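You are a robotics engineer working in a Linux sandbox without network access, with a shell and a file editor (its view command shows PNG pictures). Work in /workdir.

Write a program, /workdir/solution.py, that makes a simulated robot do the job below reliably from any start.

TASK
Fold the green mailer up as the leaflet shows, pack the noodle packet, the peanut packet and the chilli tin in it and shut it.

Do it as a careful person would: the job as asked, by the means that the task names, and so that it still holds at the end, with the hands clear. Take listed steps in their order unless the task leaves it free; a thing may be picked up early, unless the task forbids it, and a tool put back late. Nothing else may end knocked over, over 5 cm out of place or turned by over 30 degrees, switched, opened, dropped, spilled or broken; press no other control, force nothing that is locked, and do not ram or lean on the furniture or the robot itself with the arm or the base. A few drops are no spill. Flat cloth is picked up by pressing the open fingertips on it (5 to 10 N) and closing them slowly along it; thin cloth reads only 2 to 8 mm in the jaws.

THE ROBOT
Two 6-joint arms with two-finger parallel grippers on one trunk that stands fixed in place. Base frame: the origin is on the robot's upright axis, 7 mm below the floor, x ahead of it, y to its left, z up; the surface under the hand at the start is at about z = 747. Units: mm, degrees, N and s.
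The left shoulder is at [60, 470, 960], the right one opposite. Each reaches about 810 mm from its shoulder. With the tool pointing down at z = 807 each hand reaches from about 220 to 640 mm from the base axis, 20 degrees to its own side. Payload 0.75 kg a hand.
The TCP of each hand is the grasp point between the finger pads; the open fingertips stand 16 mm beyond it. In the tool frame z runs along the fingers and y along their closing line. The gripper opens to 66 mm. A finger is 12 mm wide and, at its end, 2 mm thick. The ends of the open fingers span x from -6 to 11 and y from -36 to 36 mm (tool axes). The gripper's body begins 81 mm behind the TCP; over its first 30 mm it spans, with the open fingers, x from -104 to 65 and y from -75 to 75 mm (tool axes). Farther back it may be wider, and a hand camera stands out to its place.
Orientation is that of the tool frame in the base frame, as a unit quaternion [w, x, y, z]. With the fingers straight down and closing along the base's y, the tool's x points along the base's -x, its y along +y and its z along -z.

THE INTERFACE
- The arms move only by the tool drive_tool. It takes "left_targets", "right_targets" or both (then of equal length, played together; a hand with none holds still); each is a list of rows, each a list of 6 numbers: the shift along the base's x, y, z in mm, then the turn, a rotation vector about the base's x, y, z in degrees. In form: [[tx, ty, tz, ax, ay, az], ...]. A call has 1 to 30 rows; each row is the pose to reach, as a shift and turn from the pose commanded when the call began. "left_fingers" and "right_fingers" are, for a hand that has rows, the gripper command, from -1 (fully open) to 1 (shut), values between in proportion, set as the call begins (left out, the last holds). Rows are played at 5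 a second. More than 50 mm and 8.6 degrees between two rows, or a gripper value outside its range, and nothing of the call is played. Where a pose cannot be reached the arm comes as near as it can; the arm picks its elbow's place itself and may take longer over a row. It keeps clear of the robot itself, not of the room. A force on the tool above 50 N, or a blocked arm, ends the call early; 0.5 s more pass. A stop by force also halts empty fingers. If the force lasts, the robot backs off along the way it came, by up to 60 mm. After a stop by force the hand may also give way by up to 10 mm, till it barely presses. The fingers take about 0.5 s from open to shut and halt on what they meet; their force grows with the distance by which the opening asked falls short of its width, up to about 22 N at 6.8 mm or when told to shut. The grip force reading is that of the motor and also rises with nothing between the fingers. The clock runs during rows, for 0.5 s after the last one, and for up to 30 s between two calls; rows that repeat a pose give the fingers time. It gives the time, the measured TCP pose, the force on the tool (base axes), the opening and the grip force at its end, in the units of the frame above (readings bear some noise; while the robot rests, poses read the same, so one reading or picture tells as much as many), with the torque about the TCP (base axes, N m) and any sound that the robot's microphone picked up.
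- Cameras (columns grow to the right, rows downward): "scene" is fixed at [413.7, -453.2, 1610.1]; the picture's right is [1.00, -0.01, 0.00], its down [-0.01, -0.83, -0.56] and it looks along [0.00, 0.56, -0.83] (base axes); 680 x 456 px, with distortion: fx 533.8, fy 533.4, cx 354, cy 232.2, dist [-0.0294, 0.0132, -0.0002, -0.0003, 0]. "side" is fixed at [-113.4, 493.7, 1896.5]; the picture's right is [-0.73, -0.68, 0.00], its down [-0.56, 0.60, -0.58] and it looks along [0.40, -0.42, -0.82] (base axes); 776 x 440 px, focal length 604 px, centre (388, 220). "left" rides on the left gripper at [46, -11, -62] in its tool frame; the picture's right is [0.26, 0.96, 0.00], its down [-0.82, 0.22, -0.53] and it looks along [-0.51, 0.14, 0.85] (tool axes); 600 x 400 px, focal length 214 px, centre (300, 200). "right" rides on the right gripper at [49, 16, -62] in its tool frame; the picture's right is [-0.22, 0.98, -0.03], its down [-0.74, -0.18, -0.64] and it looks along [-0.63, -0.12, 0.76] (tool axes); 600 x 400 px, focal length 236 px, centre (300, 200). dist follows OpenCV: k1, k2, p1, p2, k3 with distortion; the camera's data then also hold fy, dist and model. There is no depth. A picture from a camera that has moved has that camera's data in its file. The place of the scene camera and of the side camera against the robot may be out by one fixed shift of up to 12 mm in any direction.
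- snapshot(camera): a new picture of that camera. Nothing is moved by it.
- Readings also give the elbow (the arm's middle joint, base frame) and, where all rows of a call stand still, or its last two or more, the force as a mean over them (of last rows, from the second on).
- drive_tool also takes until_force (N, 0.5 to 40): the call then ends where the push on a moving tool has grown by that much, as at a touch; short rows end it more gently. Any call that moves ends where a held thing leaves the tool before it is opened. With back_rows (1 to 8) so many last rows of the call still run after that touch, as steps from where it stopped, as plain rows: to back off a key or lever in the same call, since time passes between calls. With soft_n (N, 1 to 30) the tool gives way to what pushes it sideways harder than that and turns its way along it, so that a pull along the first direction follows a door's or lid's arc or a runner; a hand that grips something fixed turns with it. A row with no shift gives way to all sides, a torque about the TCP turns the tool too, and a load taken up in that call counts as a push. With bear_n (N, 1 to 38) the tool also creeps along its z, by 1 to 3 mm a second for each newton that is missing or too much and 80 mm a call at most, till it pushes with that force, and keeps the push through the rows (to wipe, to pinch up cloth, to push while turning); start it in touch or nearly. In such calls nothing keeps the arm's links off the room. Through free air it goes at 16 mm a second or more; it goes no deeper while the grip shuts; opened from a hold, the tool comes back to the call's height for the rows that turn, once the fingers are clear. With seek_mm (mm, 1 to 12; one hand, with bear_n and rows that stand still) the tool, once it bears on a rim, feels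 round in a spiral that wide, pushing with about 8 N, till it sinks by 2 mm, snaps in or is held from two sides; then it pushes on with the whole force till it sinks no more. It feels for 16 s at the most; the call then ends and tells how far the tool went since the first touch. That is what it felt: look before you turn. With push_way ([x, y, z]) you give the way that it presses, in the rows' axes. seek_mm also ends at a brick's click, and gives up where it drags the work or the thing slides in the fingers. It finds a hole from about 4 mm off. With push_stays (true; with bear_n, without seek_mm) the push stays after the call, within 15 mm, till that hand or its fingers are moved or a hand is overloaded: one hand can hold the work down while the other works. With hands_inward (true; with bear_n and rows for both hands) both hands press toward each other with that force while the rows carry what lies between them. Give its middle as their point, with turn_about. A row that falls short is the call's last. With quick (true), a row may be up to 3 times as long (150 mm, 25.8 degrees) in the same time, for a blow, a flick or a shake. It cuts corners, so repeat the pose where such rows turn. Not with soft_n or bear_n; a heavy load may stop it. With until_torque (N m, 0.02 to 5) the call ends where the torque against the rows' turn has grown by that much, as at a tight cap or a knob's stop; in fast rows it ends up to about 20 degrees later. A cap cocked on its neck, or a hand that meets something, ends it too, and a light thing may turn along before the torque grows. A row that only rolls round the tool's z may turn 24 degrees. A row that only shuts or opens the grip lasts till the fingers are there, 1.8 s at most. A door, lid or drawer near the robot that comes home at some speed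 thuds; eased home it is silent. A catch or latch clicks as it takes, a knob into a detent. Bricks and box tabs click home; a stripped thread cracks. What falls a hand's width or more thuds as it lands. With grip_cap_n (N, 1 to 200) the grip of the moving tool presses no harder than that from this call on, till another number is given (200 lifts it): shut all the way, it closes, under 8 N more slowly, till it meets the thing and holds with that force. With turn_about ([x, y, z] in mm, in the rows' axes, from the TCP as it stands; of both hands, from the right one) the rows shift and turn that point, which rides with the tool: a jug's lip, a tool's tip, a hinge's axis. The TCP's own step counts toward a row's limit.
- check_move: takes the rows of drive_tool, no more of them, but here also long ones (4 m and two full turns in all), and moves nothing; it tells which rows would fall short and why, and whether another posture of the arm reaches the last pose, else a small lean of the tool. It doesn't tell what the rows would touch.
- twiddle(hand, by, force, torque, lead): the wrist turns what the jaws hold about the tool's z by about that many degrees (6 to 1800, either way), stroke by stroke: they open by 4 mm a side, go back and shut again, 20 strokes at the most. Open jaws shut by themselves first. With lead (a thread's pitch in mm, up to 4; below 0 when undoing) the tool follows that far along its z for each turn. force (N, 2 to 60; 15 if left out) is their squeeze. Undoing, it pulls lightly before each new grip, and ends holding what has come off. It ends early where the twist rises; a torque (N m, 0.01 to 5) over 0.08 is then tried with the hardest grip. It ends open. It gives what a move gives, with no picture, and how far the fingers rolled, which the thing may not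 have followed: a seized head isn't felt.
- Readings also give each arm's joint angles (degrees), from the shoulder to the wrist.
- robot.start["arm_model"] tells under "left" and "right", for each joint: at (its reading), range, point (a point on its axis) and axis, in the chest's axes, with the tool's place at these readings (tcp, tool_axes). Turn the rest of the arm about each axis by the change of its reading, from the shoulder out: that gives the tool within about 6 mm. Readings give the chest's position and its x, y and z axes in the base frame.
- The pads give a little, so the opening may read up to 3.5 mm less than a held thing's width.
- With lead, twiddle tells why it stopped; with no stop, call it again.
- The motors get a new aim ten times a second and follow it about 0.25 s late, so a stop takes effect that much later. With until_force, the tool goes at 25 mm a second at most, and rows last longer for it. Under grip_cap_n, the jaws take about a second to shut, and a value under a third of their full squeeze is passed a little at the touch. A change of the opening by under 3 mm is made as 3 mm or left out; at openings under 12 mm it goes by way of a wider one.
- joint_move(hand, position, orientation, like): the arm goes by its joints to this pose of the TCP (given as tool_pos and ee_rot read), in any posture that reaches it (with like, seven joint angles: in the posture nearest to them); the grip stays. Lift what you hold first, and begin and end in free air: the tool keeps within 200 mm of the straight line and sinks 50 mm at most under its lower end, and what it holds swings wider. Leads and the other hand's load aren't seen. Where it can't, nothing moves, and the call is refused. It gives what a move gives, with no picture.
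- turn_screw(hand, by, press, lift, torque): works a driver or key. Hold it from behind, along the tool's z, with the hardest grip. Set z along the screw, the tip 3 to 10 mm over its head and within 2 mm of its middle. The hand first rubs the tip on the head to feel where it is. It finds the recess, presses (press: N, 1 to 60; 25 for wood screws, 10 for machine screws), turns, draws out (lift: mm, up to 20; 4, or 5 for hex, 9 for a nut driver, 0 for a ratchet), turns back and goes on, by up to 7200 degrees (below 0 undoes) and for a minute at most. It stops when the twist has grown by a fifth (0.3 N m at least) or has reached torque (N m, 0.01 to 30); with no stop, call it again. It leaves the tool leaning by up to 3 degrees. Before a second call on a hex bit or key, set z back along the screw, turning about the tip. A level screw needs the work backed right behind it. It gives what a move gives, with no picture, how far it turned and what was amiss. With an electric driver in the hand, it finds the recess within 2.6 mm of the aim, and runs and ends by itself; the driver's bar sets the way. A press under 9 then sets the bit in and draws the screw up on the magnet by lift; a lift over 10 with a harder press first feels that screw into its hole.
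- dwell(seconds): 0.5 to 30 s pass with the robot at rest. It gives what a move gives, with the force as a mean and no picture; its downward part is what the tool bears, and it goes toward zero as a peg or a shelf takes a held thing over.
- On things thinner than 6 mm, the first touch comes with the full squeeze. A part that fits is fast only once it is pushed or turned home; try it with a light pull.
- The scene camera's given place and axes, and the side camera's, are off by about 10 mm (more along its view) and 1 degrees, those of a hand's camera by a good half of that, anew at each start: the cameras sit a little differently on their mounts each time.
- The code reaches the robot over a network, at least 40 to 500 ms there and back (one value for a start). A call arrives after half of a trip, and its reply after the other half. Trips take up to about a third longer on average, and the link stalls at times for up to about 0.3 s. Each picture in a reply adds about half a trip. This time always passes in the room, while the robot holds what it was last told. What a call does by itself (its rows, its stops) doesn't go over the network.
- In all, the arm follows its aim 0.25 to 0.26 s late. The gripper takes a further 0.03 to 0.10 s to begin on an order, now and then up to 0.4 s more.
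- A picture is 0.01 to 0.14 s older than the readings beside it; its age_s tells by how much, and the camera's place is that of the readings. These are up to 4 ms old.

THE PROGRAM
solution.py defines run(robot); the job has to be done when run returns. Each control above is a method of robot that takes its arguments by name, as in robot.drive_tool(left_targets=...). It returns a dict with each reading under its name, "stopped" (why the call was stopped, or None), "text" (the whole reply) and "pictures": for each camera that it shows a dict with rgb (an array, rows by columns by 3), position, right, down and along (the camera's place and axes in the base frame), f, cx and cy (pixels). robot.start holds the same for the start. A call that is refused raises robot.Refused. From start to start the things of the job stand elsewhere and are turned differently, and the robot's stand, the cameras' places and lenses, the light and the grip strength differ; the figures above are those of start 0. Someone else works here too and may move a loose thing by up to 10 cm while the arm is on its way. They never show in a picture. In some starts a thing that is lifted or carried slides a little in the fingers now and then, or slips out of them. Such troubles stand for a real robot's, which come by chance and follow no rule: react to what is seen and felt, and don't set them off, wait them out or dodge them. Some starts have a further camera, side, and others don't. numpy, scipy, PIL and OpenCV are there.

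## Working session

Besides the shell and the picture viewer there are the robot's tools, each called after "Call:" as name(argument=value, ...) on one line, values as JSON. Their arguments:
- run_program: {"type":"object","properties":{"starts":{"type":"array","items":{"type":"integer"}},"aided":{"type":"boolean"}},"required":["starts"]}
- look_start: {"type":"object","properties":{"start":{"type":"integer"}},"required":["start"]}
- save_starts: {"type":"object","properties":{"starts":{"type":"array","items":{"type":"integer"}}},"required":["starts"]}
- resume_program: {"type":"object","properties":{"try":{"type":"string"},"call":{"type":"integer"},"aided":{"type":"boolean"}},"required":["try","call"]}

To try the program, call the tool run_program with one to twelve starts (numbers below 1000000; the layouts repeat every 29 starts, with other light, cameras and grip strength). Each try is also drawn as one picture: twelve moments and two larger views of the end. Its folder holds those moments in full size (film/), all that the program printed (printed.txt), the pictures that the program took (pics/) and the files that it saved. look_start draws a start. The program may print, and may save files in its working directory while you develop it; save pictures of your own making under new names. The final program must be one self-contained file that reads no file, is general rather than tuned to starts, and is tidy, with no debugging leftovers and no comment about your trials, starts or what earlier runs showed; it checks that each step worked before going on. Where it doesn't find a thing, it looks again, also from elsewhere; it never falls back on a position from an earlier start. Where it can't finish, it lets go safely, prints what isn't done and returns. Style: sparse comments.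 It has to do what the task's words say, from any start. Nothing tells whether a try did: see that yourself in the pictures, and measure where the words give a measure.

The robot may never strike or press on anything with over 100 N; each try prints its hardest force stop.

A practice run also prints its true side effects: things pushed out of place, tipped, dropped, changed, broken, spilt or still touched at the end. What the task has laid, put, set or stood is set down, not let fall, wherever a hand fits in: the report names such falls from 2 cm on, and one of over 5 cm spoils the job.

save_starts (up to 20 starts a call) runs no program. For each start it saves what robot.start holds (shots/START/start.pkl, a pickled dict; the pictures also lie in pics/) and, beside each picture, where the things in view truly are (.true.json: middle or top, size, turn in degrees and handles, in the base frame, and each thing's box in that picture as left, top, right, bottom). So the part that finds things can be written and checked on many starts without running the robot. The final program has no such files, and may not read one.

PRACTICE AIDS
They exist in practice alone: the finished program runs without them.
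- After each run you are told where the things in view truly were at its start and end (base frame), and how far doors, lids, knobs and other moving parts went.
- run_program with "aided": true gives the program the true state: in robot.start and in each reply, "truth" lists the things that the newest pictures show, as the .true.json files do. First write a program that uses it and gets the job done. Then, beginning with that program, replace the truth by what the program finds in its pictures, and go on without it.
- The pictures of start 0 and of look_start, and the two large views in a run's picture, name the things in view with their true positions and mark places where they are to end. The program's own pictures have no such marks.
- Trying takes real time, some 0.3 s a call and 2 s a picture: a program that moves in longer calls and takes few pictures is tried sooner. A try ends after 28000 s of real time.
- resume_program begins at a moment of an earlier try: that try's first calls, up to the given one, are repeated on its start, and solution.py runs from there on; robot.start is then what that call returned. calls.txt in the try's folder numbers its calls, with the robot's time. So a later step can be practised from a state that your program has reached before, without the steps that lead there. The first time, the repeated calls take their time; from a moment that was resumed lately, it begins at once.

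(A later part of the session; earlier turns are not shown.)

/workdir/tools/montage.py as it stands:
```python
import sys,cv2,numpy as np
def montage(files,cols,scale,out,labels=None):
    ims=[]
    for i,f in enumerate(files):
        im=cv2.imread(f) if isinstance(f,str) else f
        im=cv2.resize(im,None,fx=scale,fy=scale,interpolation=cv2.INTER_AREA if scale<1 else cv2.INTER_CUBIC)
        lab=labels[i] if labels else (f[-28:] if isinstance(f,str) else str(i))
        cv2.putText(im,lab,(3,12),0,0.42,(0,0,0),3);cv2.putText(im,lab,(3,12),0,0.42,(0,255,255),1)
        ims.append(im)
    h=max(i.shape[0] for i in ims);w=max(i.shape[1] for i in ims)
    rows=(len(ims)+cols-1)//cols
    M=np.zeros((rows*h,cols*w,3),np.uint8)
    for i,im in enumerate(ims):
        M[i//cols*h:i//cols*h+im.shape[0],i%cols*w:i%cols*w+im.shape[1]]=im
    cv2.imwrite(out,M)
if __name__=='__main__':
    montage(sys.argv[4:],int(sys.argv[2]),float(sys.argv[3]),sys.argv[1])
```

```bash
cd /workdir; ls -R runs/003_start0 | head -60; cut -c1-500 runs/003_start0/printed.txt | head -30; echo ...; tail -c 4500 runs/003_start0/printed.txt | cut -c1-900; cat runs/003_start0/calls.txt | cut -c1-200; tail -4 runs/003_start0/printed.txt | cut -c1-700
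```

```text
runs/003_start0:
calls.txt
film
film.png
log.pkl
pics
printed.txt
solution.py

runs/003_start0/film:
00_0s.png
01_0s.png
02_5s.png
03_5s.png
04_5s.png
05_5s.png
06_9s.png
07_9s.png
08_9s.png
09_9s.png
10_10s.png
11_10s.png

runs/003_start0/pics:
000_left.json
000_left.png
000_right.json
000_right.png
000_scene.json
000_scene.png
000_side.json
000_side.png
004_right.json
004_right.png
007_right.json
007_right.png
010_right.json
010_right.png
013_scene.json
013_scene.png
014_side.json
014_side.png
/workdir/runs/003_start0 ['.link', 'solution.py', 'printed.txt', 'pics'] 3.13.15 (main, Aug  5 2026, 12:25:43) [GCC 15.3.0] True
['Refused', '_answer', '_n', 'start']
time_s: 1.6
left_tool_pos: [358.0, 366.9, 1064.1]
left_ee_rot: [-0.01, 0.0, 1.0, 0.004]
left_contact_force: [6.5, -3.1, 3.5]
left_moment: [0.09, 0.09, 0.12]
left_width: 66.0
left_grip_force: 0.1
left_joint angles: [19.2, -7.6, 0.0, 97.8, -0.1, 90.9, 19.2]
left_elbow: [78.1, 464.0, 1264.9]
right_tool_pos: [282.9, -50.6, 1077.0]
right_ee_rot: [-0.006, -0.004, 1.0, -0.008]
right_contact_force: [3.2, 7.2, 4.4]
right_moment: [-0.1, -0.01, -0.01]
right_width: 66.0
right_grip_force: 0.0
right_joint angles: [61.9, 26.9, 0.0, 48.5, 0.3, 105.8, 61.4]
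right_elbow: [148.8, -303.9, 1201.1]
left joints allow a turn about the tool's z of: [190.0, -150.0]
chest position: [0.1, 0.0, 959.9]
chest axes: [[1.0, 0.0, 0.0], [0.0, 1.0, 0.0], [0.0, 0.0, 1.0]]
dict_keys(['stopped', 'text', 'time_s', 'left_tool_pos', 'left_ee_rot', 'left_contact_force', 'left_moment', 'left_width', 'left_grip_force', 'left_joint angles', 'left_elbow', 'right_tool_pos', 'right_ee_rot', 'right_contact_force', 'right_moment', 'right_width', 'right_grip_force', 'right_joint angles', 'right_elbow', "left joints allow a turn about the tool's z of", 'chest position', 'chest axes', 'truth', 'pictures']) dict_keys([])
refused it found no way there; nothing moved
time_s: 3.2
left_tool_pos: [357.7, 366.9, 1064.0]
left_ee_rot: [-0.01, 0.001, 1.0, 0.004]
left_contact_force: [7.0, -3.1, 2.9]
left_moment: [0.11, 0.04, 0.1]
left_width: 66.0
...
0, -287.0, 749.0], 'handles': [[332.0, -310.0, 749.0]], 'moves': 'turns', 'axis': [-0.99, 0.16, 0.0], 'pivot': [341.0, -257.0, 749.0], 'now': 0.0, 'shut_open': [90.0, 0.0]}, {'name': 'green mailer tuck flap', 'centre': [622.0, -138.0, 749.0], 'handles': [[642.0, -141.0, 749.0]], 'moves': 'turns', 'axis': [-0.16, -0.99, 0.0], 'pivot': [594.0, -133.0, 749.0], 'now': -0.0, 'shut_open': [90.0, 0.0]}, {'name': 'green mailer right front ear', 'centre': [264.0, -195.0, 749.0], 'handles': [[264.0, -215.0, 749.0]], 'moves': 'turns', 'axis': [-0.99, 0.16, 0.0], 'pivot': [266.0, -170.0, 749.0], 'now': -0.0, 'shut_open': [90.0, 0.0]}, {'name': 'green mailer left back ear', 'centre': [472.0, 3.0, 749.0], 'handles': [[472.0, 23.0, 749.0]], 'moves': 'turns', 'axis': [0.99, -0.16, 0.0], 'pivot': [470.0, -22.0, 749.0], 'now': 0.0, 'shut_open': [90.0, 0.0]}, {'name': 'green mailer left lid wing', 'centre'
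{'stopped': None, 'text': 'right hand would fall short: row 1, 2 (row 1: joint 5 at its end (1 is at the shoulder); short by 80.0 mm and 0.0 degrees; no clear posture reaches the last pose from here)', 'right hand would fall short': 'row 1, 2 (row 1: joint 5 at its end (1 is at the shoulder); short by 80.0 mm and 0.0 degrees; no clear posture reaches the last pose from here)', 'truth': [{'name': 'green mailer', 'centre': [368.0, -96.0, 749.0], 'size': [186.0, 113.0, 3.0], 'yaw': -99.0, 'tilt': 0, 'foot_top_z': [747.0, 750.0]}, {'name': 'noodle packet', 'centre': [299.0, 245.0, 764.0], 'size': [97.0, 43.0, 18.0], 'yaw': 94.0, 'tilt': 0, 'foot_top_z': [756.0, 773.0]}, {'name': 'green mailer inside', 'top': [372.0, -96.0, 750.0], 'size': [142.0, 86.0], 'yaw': -99.0}, {'name': 'peanut packet', 'centre': [365.0, 238.0, 764.0], 'size': [71.0, 48.0, 16.0], 'yaw': 97.0, 'tilt': 0, 'foot_top_z': 
1 1.6 s drive_tool
2 3.2 s joint_move
3 3.2 s snapshot
4 5.4 s joint_move
5 5.5 s snapshot
6 7.3 s joint_move
7 7.3 s snapshot
8 7.4 s check_move
9 9.3 s joint_move
10 9.4 s snapshot
11 9.5 s snapshot
taken
dict_keys(['stopped', 'text', 'taken', 'truth', 'pictures'])
[{'name': 'green mailer', 'centre': [368.0, -96.0, 749.0], 'size': [186.0, 113.0, 3.0], 'yaw': -99.0, 'tilt': 0, 'foot_top_z': [747.0, 750.0]}, {'name': 'noodle packet', 'centre': [299.0, 245.0, 764.0], 'size': [97.0, 43.0, 18.0], 'yaw': 94.0, 'tilt': 0, 'foot_top_z': [756.0, 773.0]}, {'name': 'green mailer inside', 'top': [372.0, -96.0, 750.0], 'size': [142.0, 86.0], 'yaw': -99.0}, {'name': 'peanut packet', 'centre': [365.0, 238.0, 764.0], 'size': [71.0, 48.0, 16.0], 'yaw': 97.0, 'tilt': 0, 'foot_top_z': [756.0, 772.0]}, {'name': 'chilli tin', 'centre': [504.0, 223.0, 764.0], 'size': [51.0, 51.0, 17.0], 'yaw': 102.0, 'tilt':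 0, 'foot_top_z': [756.0, 773.0]}, {'name': 'green mailer right bac
{'stopped': None, 'text': 'right hand would fall short: row 1, 2 (row 1: joint 5 at its end (1 is at the shoulder); short by 80.0 mm and 0.0 degrees; no clear posture reaches the last pose from here)', 'right hand would fall short': 'row 1, 2 (row 1: joint 5 at its end (1 is at the shoulder); short by 80.0 mm and 0.0 degrees; no clear posture reaches the last pose from here)', 'truth': [{'name': 'green mailer', 'centre': [368.0, -96.0, 749.0], 'size': [186.0, 113.0, 3.0], 'yaw': -99.0, 'tilt': 0, 'foot_top_z': [747.0, 750.0]}, {'name': 'noodle packet', 'centre': [299.0, 245.0, 764.0], 'size': [97.0, 43.0, 18.0], 'yaw': 94.0, 'tilt': 0, 'foot_top_z': [756.0, 773.0]}, {'name': 'green mailer in
```

View /workdir/runs/003_start0/film.png

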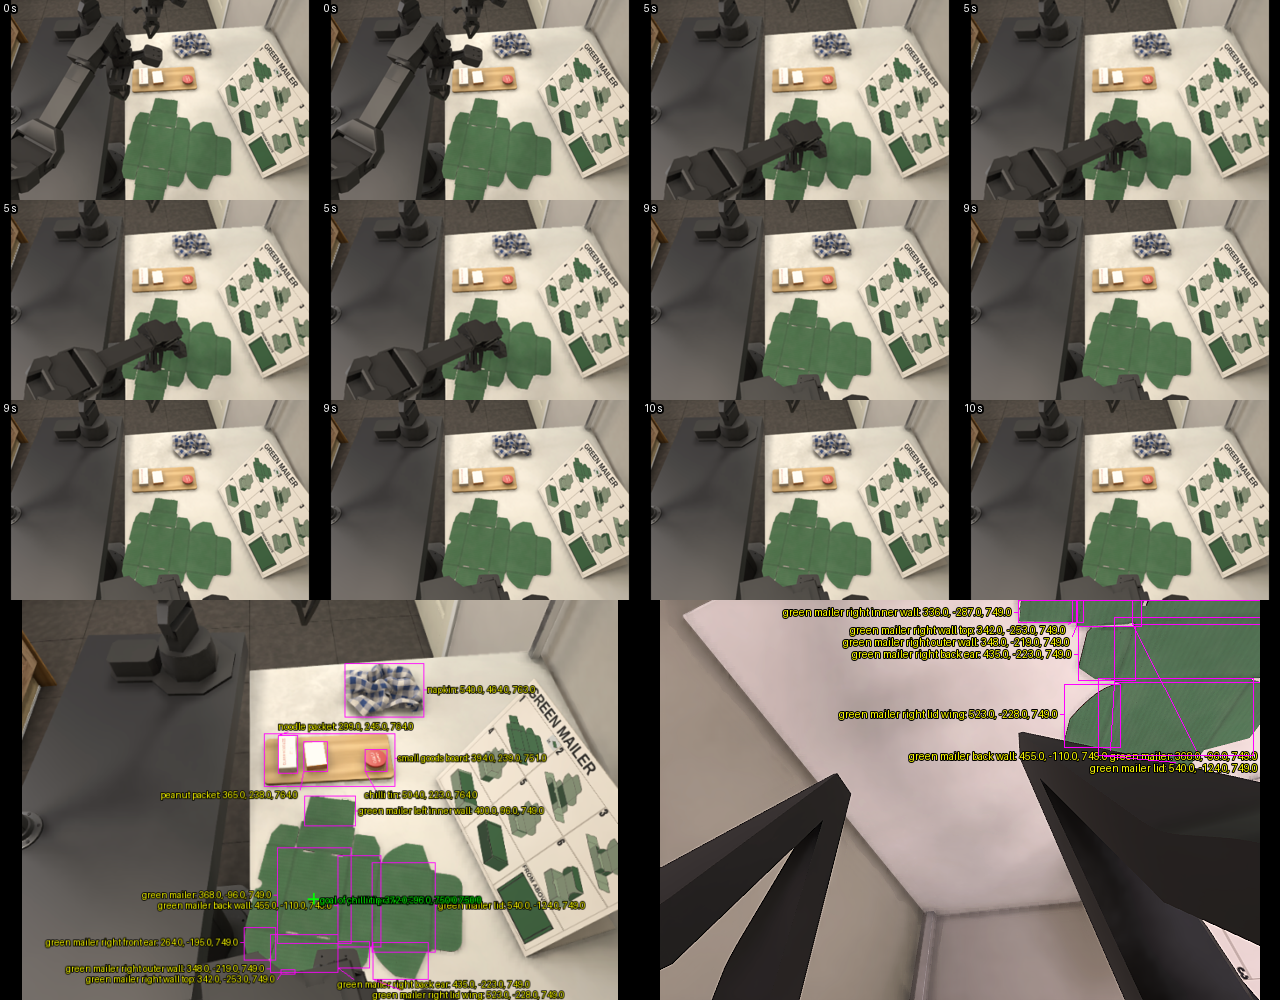

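```bash
cd /workdir; python3 - <<'E'
import json,glob,pickle,numpy as np,collections
acc=collections.defaultdict(list)
for s in range(40):
    T={}
    for f in glob.glob(f'shots/{s}/pics/*.true.json'):
        for t in json.load(open(f))['things']: T[t['name']]=t
    m=T['green mailer'];c=np.array(m['centre']);a=np.radians(m['yaw']+90)
    R=np.array([[np.cos(a),np.sin(a),0],[-np.sin(a),np.cos(a),0],[0,0,1]])
    for k,t in T.items():
        if 'pivot' in t:
            acc[k].append(np.r_[R@(t['pivot']-c),R@(t['centre']-c),R@(t.get('handles',[c])[0]-c)])
        if 'top' in t: acc[k].append(R@(t['top']-c))
for k,v in sorted(acc.items()):
    v=np.array(v);print(k[13:].ljust(18),len(v),v.mean(0).round(1))
E
python3 tools/montage.py view/a.png 2 1.3 runs/003_start0/pics/004_right.png runs/003_start0/pics/007_right.png runs/003_start0/pics/010_right.png runs/003_start0/pics/013_scene.png
```

```text
back wall          40 [56.4  0.2  0.  88.   0.   0.   0.   0.   0. ]
front wall         37 [-56.6   0.3   0.  -87.9   0.4   0.    0.    0.    0. ]
inside             40 [3.9 0.2 1.6]
left back ear      34 [ 88.9  89.9   0.   86.6 115.    0.   82.9 134.3   0. ]
left front ear     32 [-88.7  90.2   0.  -86.6 115.4   0.  -82.5 134.8   0. ]
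left inner wall    30 [1.000e-01 1.633e+02 0.000e+00 2.000e-01 1.942e+02 0.000e+00 3.000e-01
 2.176e+02 0.000e+00]
left lid wing      7 [172.8  82.1   0.  174.9 105.3   0.  186.2 127.8   0. ]
left outer wall    34 [1.000e-01 9.350e+01 0.000e+00 1.000e-01 1.252e+02 0.000e+00 0.000e+00
 0.000e+00 0.000e+00]
left wall top      31 [  0.3 156.5   0.    0.3 160.1   0.    0.    0.    0. ]
lid                13 [ 1.195e+02 -0.000e+00  0.000e+00  1.745e+02  1.000e-01  0.000e+00
  0.000e+00  0.000e+00  0.000e+00]
right back ear     28 [  88.6  -89.9    0.    86.4 -114.9    0.    82.5 -134.5    0. ]
right front ear    35 [ -89.1  -89.6    0.   -87.  -114.7    0.   -83.2 -134.     0. ]
right inner wall   10 [-2.000e-01 -1.631e+02  0.000e+00 -0.000e+00 -1.942e+02  0.000e+00
 -2.000e-01 -2.174e+02  0.000e+00]
right lid wing     8 [ 172.5  -82.     0.   174.7 -105.2    0.   185.7 -128.2    0. ]
right outer wall   38 [  -0.3  -93.2    0.    -0.2 -124.8    0.     0.     0.     0. ]
right wall top     25 [  -0.4 -156.2    0.    -0.3 -159.6    0.     0.     0.     0. ]
tuck flap          1 [228.7   1.6   0.  257.3   1.5   0.  276.7   1.6   0. ]
```

View /workdir/view/a.png

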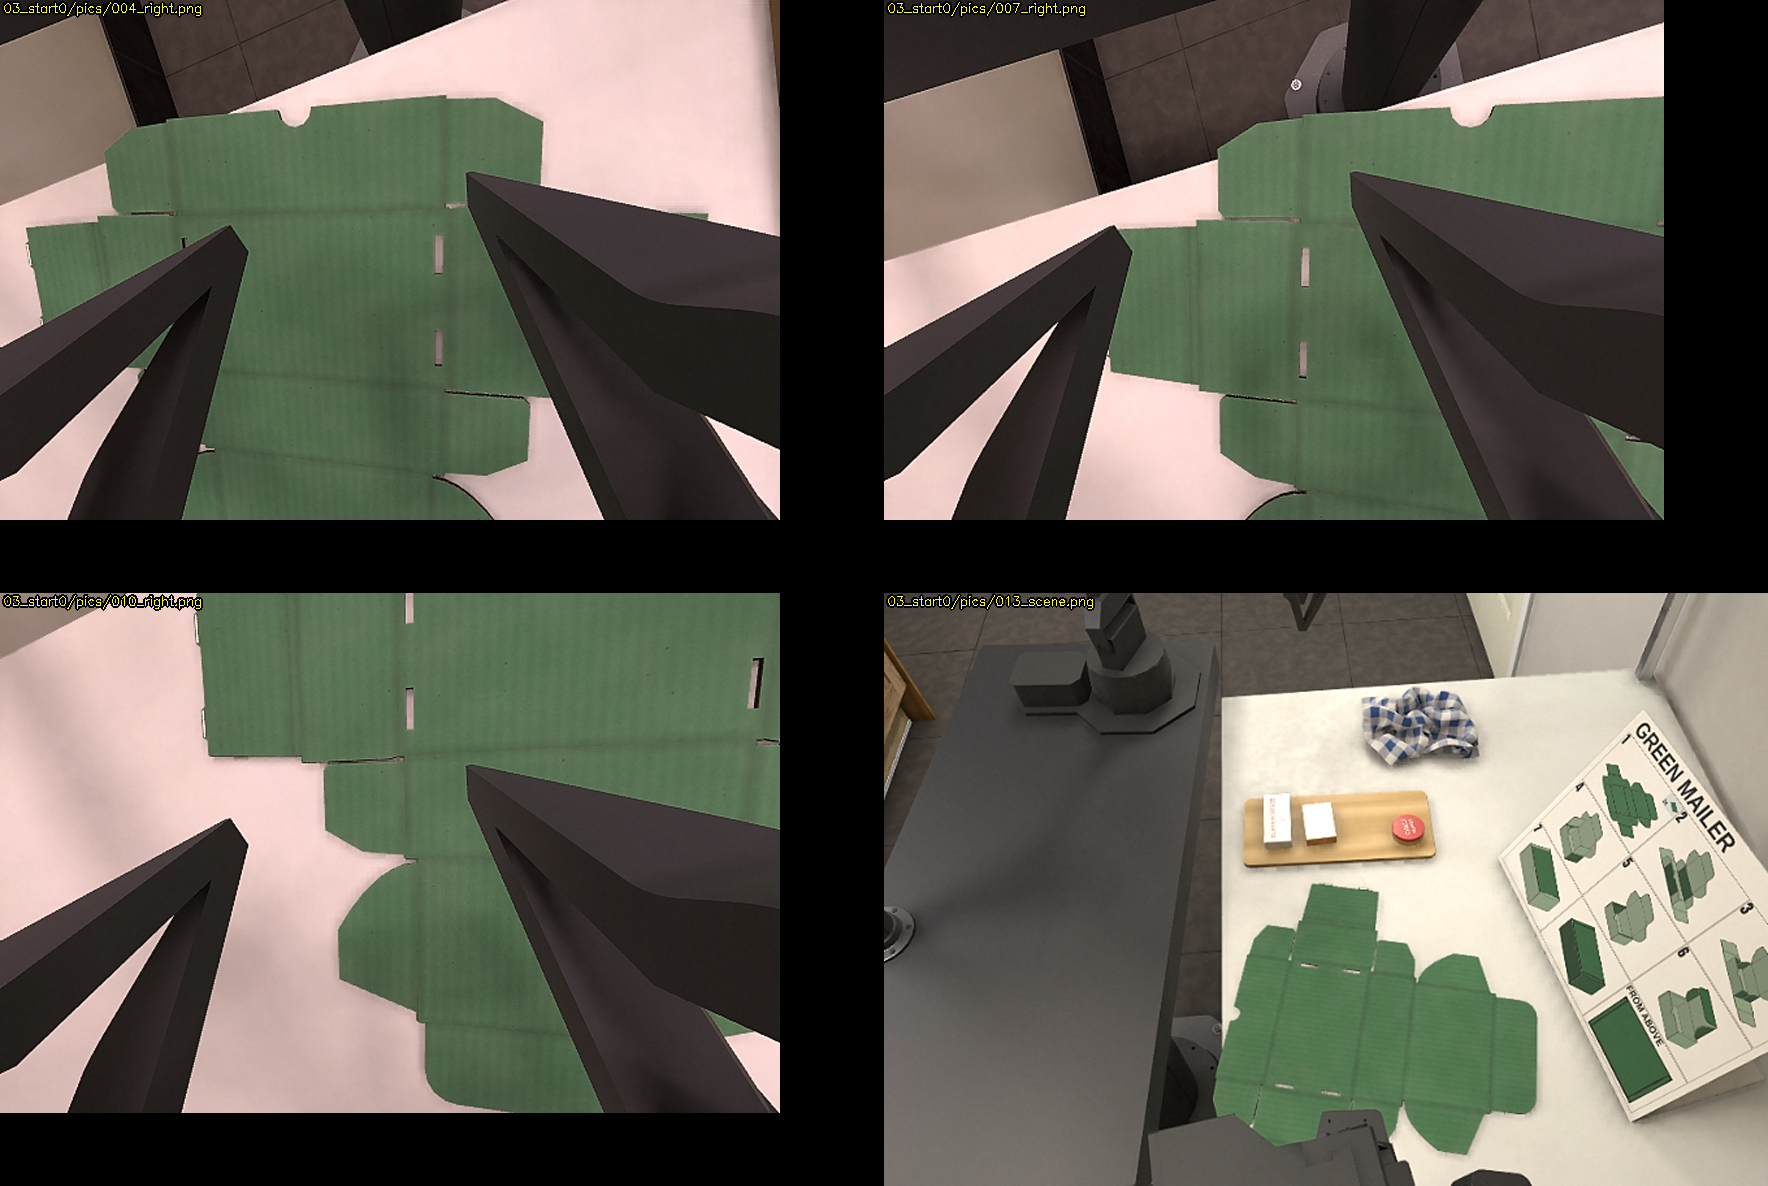

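```bash
cd /workdir; cat > tools/rect.py <<'E'
import json,numpy as np,cv2
from scipy.optimize import least_squares
from scipy.spatial.transform import Rotation as Rot
def load(f):
    c=json.load(open(f+'.json'));c['rgb']=cv2.imread(f+'.png')[:,:,::-1].copy()
    for k in('position','right','down','along'):c[k]=np.array(c[k],float)
    return c
def proj(c,P,d=np.zeros(6)):
    R=np.array([c['right'],c['down'],c['along']])@Rot.from_rotvec(d[3:]).as_matrix().T
    X=(P-c['position']-d[:3])@R.T
    return np.stack([X[...,0]/X[...,2]*c['f']+c['cx'],X[...,1]/X[...,2]*c['f']+c['cy']],-1)
a=np.radians(-9.2);Rm=np.array([[np.cos(a),-np.sin(a),0],[np.sin(a),np.cos(a),0],[0,0,1]]);cm=np.array([368,-96,750.3])
def W(uv):
    uv=np.asarray(uv,float);return np.concatenate([uv,np.zeros(uv.shape[:-1]+(1,))],-1)@Rm.T+cm
def unproj(c,px,d):
    R=np.array([c['right'],c['down'],c['along']])@Rot.from_rotvec(d[3:]).as_matrix().T
    px=np.asarray(px,float);r=np.c_[(px[:,0]-c['cx'])/c['f'],(px[:,1]-c['cy'])/c['f'],np.ones(len(px))]@R
    o=c['position']+d[:3];P=o+r*((cm[2]-o[2])/r[:,2:3]);return ((P-cm)@Rm)[:,:2]
if __name__=='__main__':
    c=load('runs/003_start0/pics/010_right')
    m=lambda x,y:(x/1.3,(y-593)/1.3)
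    cons=[(m(420,755),0,56.5),(m(740,739),0,56.5),(m(420,860),0,119.5),(m(430,1021),0,228.7),(m(570,1035),0,228.7),(m(392,620),1,-93.3),(m(398,745),1,-93.3),(m(296,620),1,-156.3),(m(304,750),1,-156.3),(m(776,660),1,93.3)]
    def res(d):
        uv=unproj(c,[k[0] for k in cons],d)
        return np.r_[[uv[i,k[1]]-k[2] for i,k in enumerate(cons)],d[:3]/20,d[3:]/0.2]
    s=least_squares(res,np.zeros(6));print(s.x[:3],np.degrees(s.x[3:]),s.fun.round(1))
    S=4
    U,V=np.meshgrid(np.arange(-40,300,1/S),np.arange(-60,-240,-1/S))
    px=proj(c,W(np.stack([U,V],-1)),s.x).astype(np.float32)
    im=cv2.remap(c['rgb'][:,:,::-1].copy(),px[...,0],px[...,1],cv2.INTER_CUBIC)
    for u in range(-40,300,10):
        for v in range(-60,-240,-10): cv2.circle(im,((u+40)*S,(-60-v)*S),1,(255,0,0) if u%50 and v%50 else (0,0,255),-1)
        if u%20==0:cv2.putText(im,str(u),((u+40)*S-10,715),0,0.4,(0,0,0))
    for v in range(-60,-240,-10):cv2.putText(im,str(v),(1320,(-60-v)*S+4),0,0.4,(0,0,0))
    cv2.imwrite('view/a.png',im)
E
python3 tools/rect.py
```

```text
[-3.36176156 13.70375557 -7.08012386] [-4.9196823  -1.08404927  1.00149939] [-1.3  0.8  0.4  0.5 -0.4 -1.7  0.4  0.2  0.9  0.1 -0.2  0.7 -0.4 -0.4
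 -0.1  0.1]
```

View /workdir/view/a.png

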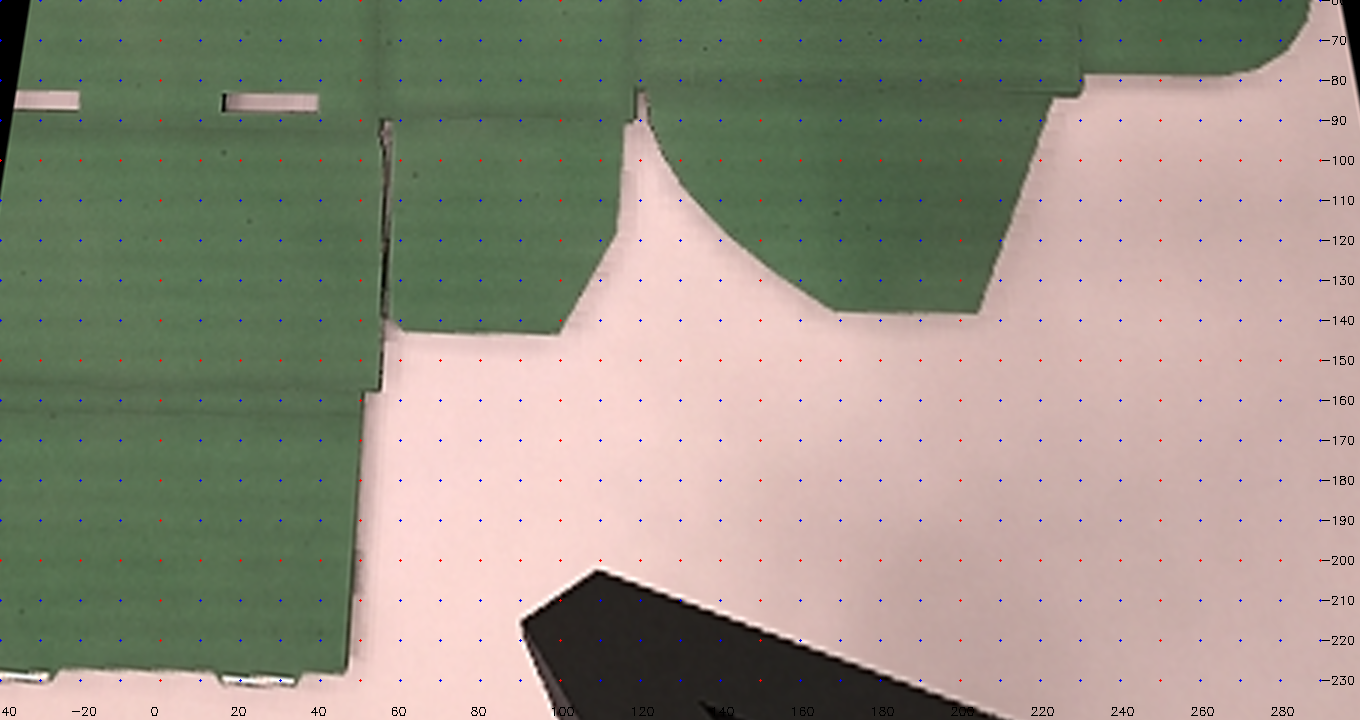

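```bash
cd /workdir; mkdir -p dev; cat > dev/kin.py <<'E'
import numpy as np
from scipy.spatial.transform import Rotation as Rot

JOINTS = [0, 1, 3, 4, 5, 6]


def unit(v):
    v = np.asarray(v, float)
    return v / np.linalg.norm(v)


def rot(axis, deg):
    x, y, z = axis
    c, s = np.cos(np.radians(deg)), np.sin(np.radians(deg))
    k = 1 - c
    return np.array([[c + x * x * k, x * y * k - z * s, x * z * k + y * s],
                     [x * y * k + z * s, c + y * y * k, y * z * k - x * s],
                     [x * z * k - y * s, y * z * k + x * s, c + z * z * k]])


def expm(deg):
    n = np.linalg.norm(deg)
    return np.eye(3) if n < 1e-12 else rot(np.asarray(deg) / n, n)


def logm(R):
    return Rot.from_matrix(R).as_rotvec(degrees=True)


def from_quat(q):
    return Rot.from_quat([q[1], q[2], q[3], q[0]]).as_matrix()


def to_quat(R):
    x, y, z, w = Rot.from_matrix(R).as_quat()
    return [float(w), float(x), float(y), float(z)]


class Chain:
    def __init__(self, start, side):
        m = start["arm_model"][side]
        origin = np.array(start["chest position"])
        self.at = np.array(m["at"])[JOINTS]
        self.range = np.array(m["range"])[JOINTS]
        self.points = np.array(m["point"])[JOINTS] + origin
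        self.axes = np.array([unit(m["axis"][j]) for j in JOINTS])
        self.tcp = np.array(m["tcp"]) + origin
        self.R = Rot.from_matrix(np.array(m["tool_axes"]).T).as_matrix()

    def fk(self, q, full=False):
        R, t = np.eye(3), np.zeros(3)
        points, axes = [], []
        for p, a, d in zip(self.points, self.axes, q - self.at):
            points.append(R @ p + t)
            axes.append(R @ a)
            R = R @ rot(a, d)
            t = points[-1] - R @ p
        if full:
            return R @ self.tcp + t, R @ self.R, np.array(points), np.array(axes)
        return R @ self.tcp + t, R @ self.R

    def ik(self, p, R, q):
        q = np.array(q, float)
        for _ in range(40):
            p1, R1, points, axes = self.fk(q, True)
            e = np.r_[p - p1, 3 * logm(R @ R1.T)]
            if np.abs(e).max() < 0.02:
                break
            J = np.vstack([np.cross(axes, p1 - points).T * np.pi / 180, 3 * axes.T])
            d = np.linalg.solve(J.T @ J + 0.01 * np.eye(6), J.T @ e)
            q = np.clip(q + d * min(1, 20 / np.abs(d).max()), self.range[:, 0], self.range[:, 1])
        return q, np.abs(e).max()
E
cat > dev/lib0.py <<'E'
import numpy as np,pickle,time
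from kin import *
X,Y,Z=np.eye(3)
DOWN=np.diag([-1.,1,-1])
def frame(z,y):
    z=unit(z);y=np.array(y,float);y=unit(y-z*(y@z));return np.c_[np.cross(y,z),y,z]
class Bot:
    def __init__(s,robot,start=None):
        s.robot=robot;s.r=robot.start;s.log=[]
        st=start or robot.start
        s.ch={h:Chain(st,h) for h in('left','right')}
        s.cmd={h:s.read(h) for h in s.ch}
    def q(s,h): return np.array(s.r[h+'_joint angles'])[JOINTS]
    def read(s,h): return np.array(s.r[h+'_tool_pos']),from_quat(s.r[h+'_ee_rot'])
    def jm(s,h,p,R):
        s.r=s.robot.joint_move(hand=h,position=[float(x) for x in p],orientation=to_quat(R));s.cmd[h]=(np.array(p,float),R)
        s.log.append(('move',dict(s.cmd),s.r))
    def rows(s,h,way,step,astep):
        out=[];p0,R0=s.cmd[h]
        for p,R in way:
            p=np.array(p,float);w=logm(R@R0.T);n=int(max(1,np.ceil(np.linalg.norm(p-p0)/step),np.ceil(np.linalg.norm(w)/astep)))
            out+=[(p0+(p-p0)*i/n,expm(w*i/n)@R0) for i in range(1,n+1)];p0,R0=p,R
        return out
    def go(s,left=None,right=None,step=35,astep=8,lf=None,rf=None,**kw):
        P={h:s.rows(h,w,step,astep) for h,w in(('left',left),('right',right)) if w}
        n=max(len(v) for v in P.values())
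        for h in P:P[h]+=[P[h][-1]]*(n-len(P[h]))
        for i in range(0,n,30):
            a=dict(kw)
            for h in P:
                p0,R0=s.cmd[h];a[h+'_targets']=[np.r_[p-p0,logm(R@R0.T)].tolist() for p,R in P[h][i:i+30]]
                f={'left':lf,'right':rf}[h]
                if f is not None:a[h+'_fingers']=float(1-f/33)
            s.r=s.robot.drive_tool(**a)
            for h in P:s.cmd[h]=P[h][i:i+30][-1]
            s.log.append(('move',dict(s.cmd),s.r))
            ex={k:v for k,v in s.r.items() if not k.startswith(('left_','right_','chest','text','time','truth','pictures')) and 'joints allow' not in k and v}
            if ex:print('  !',ex)
            if s.r['stopped']:
                for h in P:s.cmd[h]=s.read(h)
                return s.r['stopped']
    def snap(s,c):
        r=s.robot.snapshot(camera=c);s.log.append(('pic',c,r['pictures'][c],s.r,r.get('truth')));return r
    def save(s): pickle.dump((s.robot.start,s.log),open('log.pkl','wb'))
E
cat > solution.py <<'E'
import sys; sys.path.insert(0,'/workdir/dev')
from lib0 import *
def run(robot):
    t0=time.time()
    b=Bot(robot); rng=np.random.default_rng(1)
    m=[t for t in robot.start['truth'] if t['name']=='green mailer'][0]; c=np.array(m['centre'])
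    park={'left':([330,400,1080],DOWN),'right':([330,-450,1080],DOWN)}
    for h in park: b.jm(h,*park[h])
    b.snap('scene');b.snap('side')
    for h,sg in(('right',-1),('left',1)):
        n=0
        while n<26:
            p=c+[rng.uniform(-70,120),sg*rng.uniform(-100,240),rng.uniform(70,220)]
            az=np.degrees(np.arctan2(p[1]-sg*470,p[0]-60))
            R=rot(Z,az)@rot(Y,-rng.uniform(-20,55))@rot(X,rng.uniform(-35,35))@rot(Z,rng.uniform(-150,150))@DOWN
            q,e=b.ch[h].ik(p,R,b.ch[h].at)
            if e>1 or q[2]<25 or q[4]<15: continue
            cam=p+R@[47,0,-62];al=R@[-.57,0,.82]
            if al@unit(c+[60,0,0]-cam)<0.8 or (R@[-.82,0,-.57])@unit(c+[60,0,0]-cam)>0.15: continue
            body=np.array([p+R@[x,y,z] for x in(-110,70) for y in(-75,75) for z in(-80,-140)])
            if body[:,2].min()<c[2]+70 or body[:,0].max()>c[0]+250 or body[:,0].min()<200: continue
            try: b.jm(h,p,R)
            except robot.Refused as e: print(e); continue
            b.go(**{h:[(p,R)]})
            b.snap(h);n+=1
        b.jm(h,*park[h])
    b.save();print(time.time()-t0)
E
```

```text
(no output)
```

Call:
run_program(starts=[0,12], aided=true)

```text
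start 0: the program ran to its end; ended at 175 s after 162 calls; force stops 0; side effects: none; picture: runs/004_start0/film.png
truly, at the start (base frame, mm): green mailer middle [368.0, -96.0, 749.0], turned -99.0 degrees; noodle packet middle [299.0, 245.0, 764.0], turned 94.0 degrees; green mailer inside top [372.0, -96.0, 750.0], turned -99.0 degrees; peanut packet middle [365.0, 238.0, 764.0], turned 97.0 degrees; chilli tin middle [504.0, 223.0, 764.0], turned 102.0 degrees; small goods board middle [394.0, 239.0, 751.0], turned -87.0 degrees; green mailer front wall middle [282.0, -81.0, 749.0], turned to 0.0 degrees (shut 90.0, open 0.0); green mailer left front ear middle [302.0, 32.0, 749.0], turned to -0.0 degrees (shut 90.0, open 0.0); green mailer left inner wall middle [400.0, 96.0, 749.0], turned to 0.0 degrees (shut 90.0, open 0.0); green mailer left outer wall middle [389.0, 28.0, 749.0], turned to -0.0 degrees (shut 90.0, open 0.0); green mailer left wall top middle [394.0, 62.0, 749.0], turned to 0.0 degrees (shut 90.0, open 0.0); green mailer right front ear middle [264.0, -195.0, 749.0], turned to -0.0 degrees (shut 90.0, open 0.0); green mailer right outer wall middle [348.0, -219.0, 749.0], turned to -0.0 degrees (shut 90.0, open 0.0); green mailer back wall middle [455.0, -110.0, 749.0], turned to -0.0 degrees (shut 90.0, open 0.0); green mailer left back ear middle [472.0, 3.0, 749.0], turned to 0.0 degrees (shut 90.0, open 0.0); green mailer right wall top middle [342.0, -253.0, 749.0], turned to 0.0 degrees (shut 90.0, open 0.0)
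truly, at the end (base frame, mm): green mailer middle [368.0, -96.0, 749.0], turned -99.0 degrees; noodle packet middle [299.0, 245.0, 764.0], turned 94.0 degrees; green mailer inside top [372.0, -96.0, 750.0], turned -99.0 degrees; peanut packet middle [365.0, 238.0, 764.0], turned 97.0 degrees; chilli tin middle [504.0, 223.0, 764.0], turned 102.0 degrees; small goods board middle [394.0, 239.0, 751.0], turned -87.0 degrees; green mailer right inner wall middle [336.0, -287.0, 749.0], turned to 0.0 degrees (shut 90.0, open 0.0); napkin middle [540.0, 464.0, 763.0], its own corners [[568.0, 508.0, 766.0], [637.0, 389.0, 756.0], [489.0, 403.0, 748.0], [440.0, 543.0, 748.0]], 25% lying open; green mailer right wall top middle [342.0, -253.0, 749.0], turned to 0.0 degrees (shut 90.0, open 0.0); green mailer right outer wall middle [348.0, -219.0, 749.0], turned to -0.0 degrees (shut 90.0, open 0.0); green mailer right back ear middle [435.0, -223.0, 749.0], turned to 0.0 degrees (shut 90.0, open 0.0); green mailer right front ear middle [264.0, -195.0, 749.0], turned to -0.0 degrees (shut 90.0, open 0.0); green mailer right lid wing middle [523.0, -228.0, 749.0], turned to 0.0 degrees (shut 90.0, open 0.0); green mailer left inner wall middle [400.0, 96.0, 749.0], turned to 0.0 degrees (shut 90.0, open 0.0)
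truly, parts that move: green mailer front wall turns from 90 (shut) to 0 (open) degrees: 0 at the start, 0 to 0 on the way, 0 at the end; green mailer left front ear turns from 90 (shut) to 0 (open) degrees: -0 at the start, -0 to -0 on the way, -0 at the end; green mailer left inner wall turns from 90 (shut) to 0 (open) degrees: 0 at the start, 0 to 0 on the way, 0 at the end; green mailer left outer wall turns from 90 (shut) to 0 (open) degrees: -0 at the start, -0 to -0 on the way, -0 at the end; green mailer left wall top turns from 90 (shut) to 0 (open) degrees: 0 at the start, 0 to 0 on the way, 0 at the end; green mailer right front ear turns from 90 (shut) to 0 (open) degrees: -0 at the start, -0 to -0 on the way, -0 at the end; green mailer right outer wall turns from 90 (shut) to 0 (open) degrees: -0 at the start, -0 to -0 on the way, -0 at the end; green mailer back wall turns from 90 (shut) to 0 (open) degrees: -0 at the start, -0 to -0 on the way, -0 at the end
189.96340656280518

start 12: the program ran to its end; ended at 171 s after 162 calls; force stops 0; side effects: none; picture: runs/004_start12/film.png
truly, at the start (base frame, mm): green mailer middle [331.0, -129.0, 747.0], turned -90.0 degrees; noodle packet middle [297.0, 224.0, 764.0], turned 72.0 degrees; green mailer inside top [335.0, -129.0, 749.0], turned -90.0 degrees; peanut packet middle [385.0, 182.0, 763.0], turned -5.0 degrees; chilli tin middle [452.0, 210.0, 763.0], turned -78.0 degrees; green mailer front wall middle [243.0, -129.0, 747.0], turned to 0.0 degrees (shut 90.0, open 0.0); green mailer back wall middle [419.0, -128.0, 747.0], turned to -0.0 degrees (shut 90.0, open 0.0); small goods board middle [379.0, 206.0, 750.0], turned -99.0 degrees; green mailer left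 outer wall middle [330.0, -4.0, 747.0], turned to -0.0 degrees (shut 90.0, open 0.0); green mailer left front ear middle [244.0, -14.0, 747.0], turned to -0.0 degrees (shut 90.0, open 0.0); green mailer left back ear middle [417.0, -13.0, 747.0], turned to 0.0 degrees (shut 90.0, open 0.0); green mailer left wall top middle [330.0, 31.0, 747.0], turned to 0.0 degrees (shut 90.0, open 0.0); green mailer right outer wall middle [331.0, -254.0, 747.0], turned to -0.0 degrees (shut 90.0, open 0.0); green mailer right front ear middle [245.0, -244.0, 747.0], turned to -0.0 degrees (shut 90.0, open 0.0); green mailer right back ear middle [418.0, -243.0, 747.0], turned to 0.0 degrees (shut 90.0, open 0.0); green mailer left inner wall middle [330.0, 66.0, 747.0], turned to 0.0 degrees (shut 90.0, open 0.0)
truly, at the end (base frame, mm): green mailer middle [331.0, -129.0, 747.0], turned -90.0 degrees; noodle packet middle [297.0, 224.0, 764.0], turned 72.0 degrees; green mailer inside top [335.0, -129.0, 749.0], turned -90.0 degrees; peanut packet middle [385.0, 182.0, 763.0], turned -5.0 degrees; chilli tin middle [452.0, 210.0, 763.0], turned -78.0 degrees; green mailer right inner wall middle [331.0, -323.0, 747.0], turned to 0.0 degrees (shut 90.0, open 0.0); green mailer right wall top middle [331.0, -288.0, 747.0], turned to 0.0 degrees (shut 90.0, open 0.0); napkin middle [536.0, 434.0, 762.0], its own corners [[567.0, 478.0, 765.0], [632.0, 356.0, 755.0], [484.0, 375.0, 747.0], [439.0, 517.0, 747.0]], 25% lying open; green mailer right outer wall middle [331.0, -254.0, 747.0], turned to -0.0 degrees (shut 90.0, open 0.0); small goods board middle [379.0, 206.0, 750.0], turned -99.0 degrees; green mailer right front ear middle [245.0, -244.0, 747.0], turned to -0.0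 degrees (shut 90.0, open 0.0); green mailer right back ear middle [418.0, -243.0, 747.0], turned to 0.0 degrees (shut 90.0, open 0.0); green mailer right lid wing middle [506.0, -233.0, 747.0], turned to 0.0 degrees (shut 90.0, open 0.0)
truly, parts that move: green mailer front wall turns from 90 (shut) to 0 (open) degrees: 0 at the start, 0 to 0 on the way, 0 at the end; green mailer back wall turns from 90 (shut) to 0 (open) degrees: -0 at the start, -0 to -0 on the way, -0 at the end; green mailer left outer wall turns from 90 (shut) to 0 (open) degrees: -0 at the start, -0 to -0 on the way, -0 at the end; green mailer left front ear turns from 90 (shut) to 0 (open) degrees: -0 at the start, -0 to -0 on the way, -0 at the end; green mailer left back ear turns from 90 (shut) to 0 (open) degrees: 0 at the start, 0 to 0 on the way, 0 at the end; green mailer left wall top turns from 90 (shut) to 0 (open) degrees: 0 at the start, 0 to 0 on the way, 0 at the end; green mailer right outer wall turns from 90 (shut) to 0 (open) degrees: -0 at the start, -0 to -0 on the way, -0 at the end; green mailer right front ear turns from 90 (shut) to 0 (open) degrees: -0 at the start, -0 to -0 on the way, -0 at the end
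190.9732391834259
```

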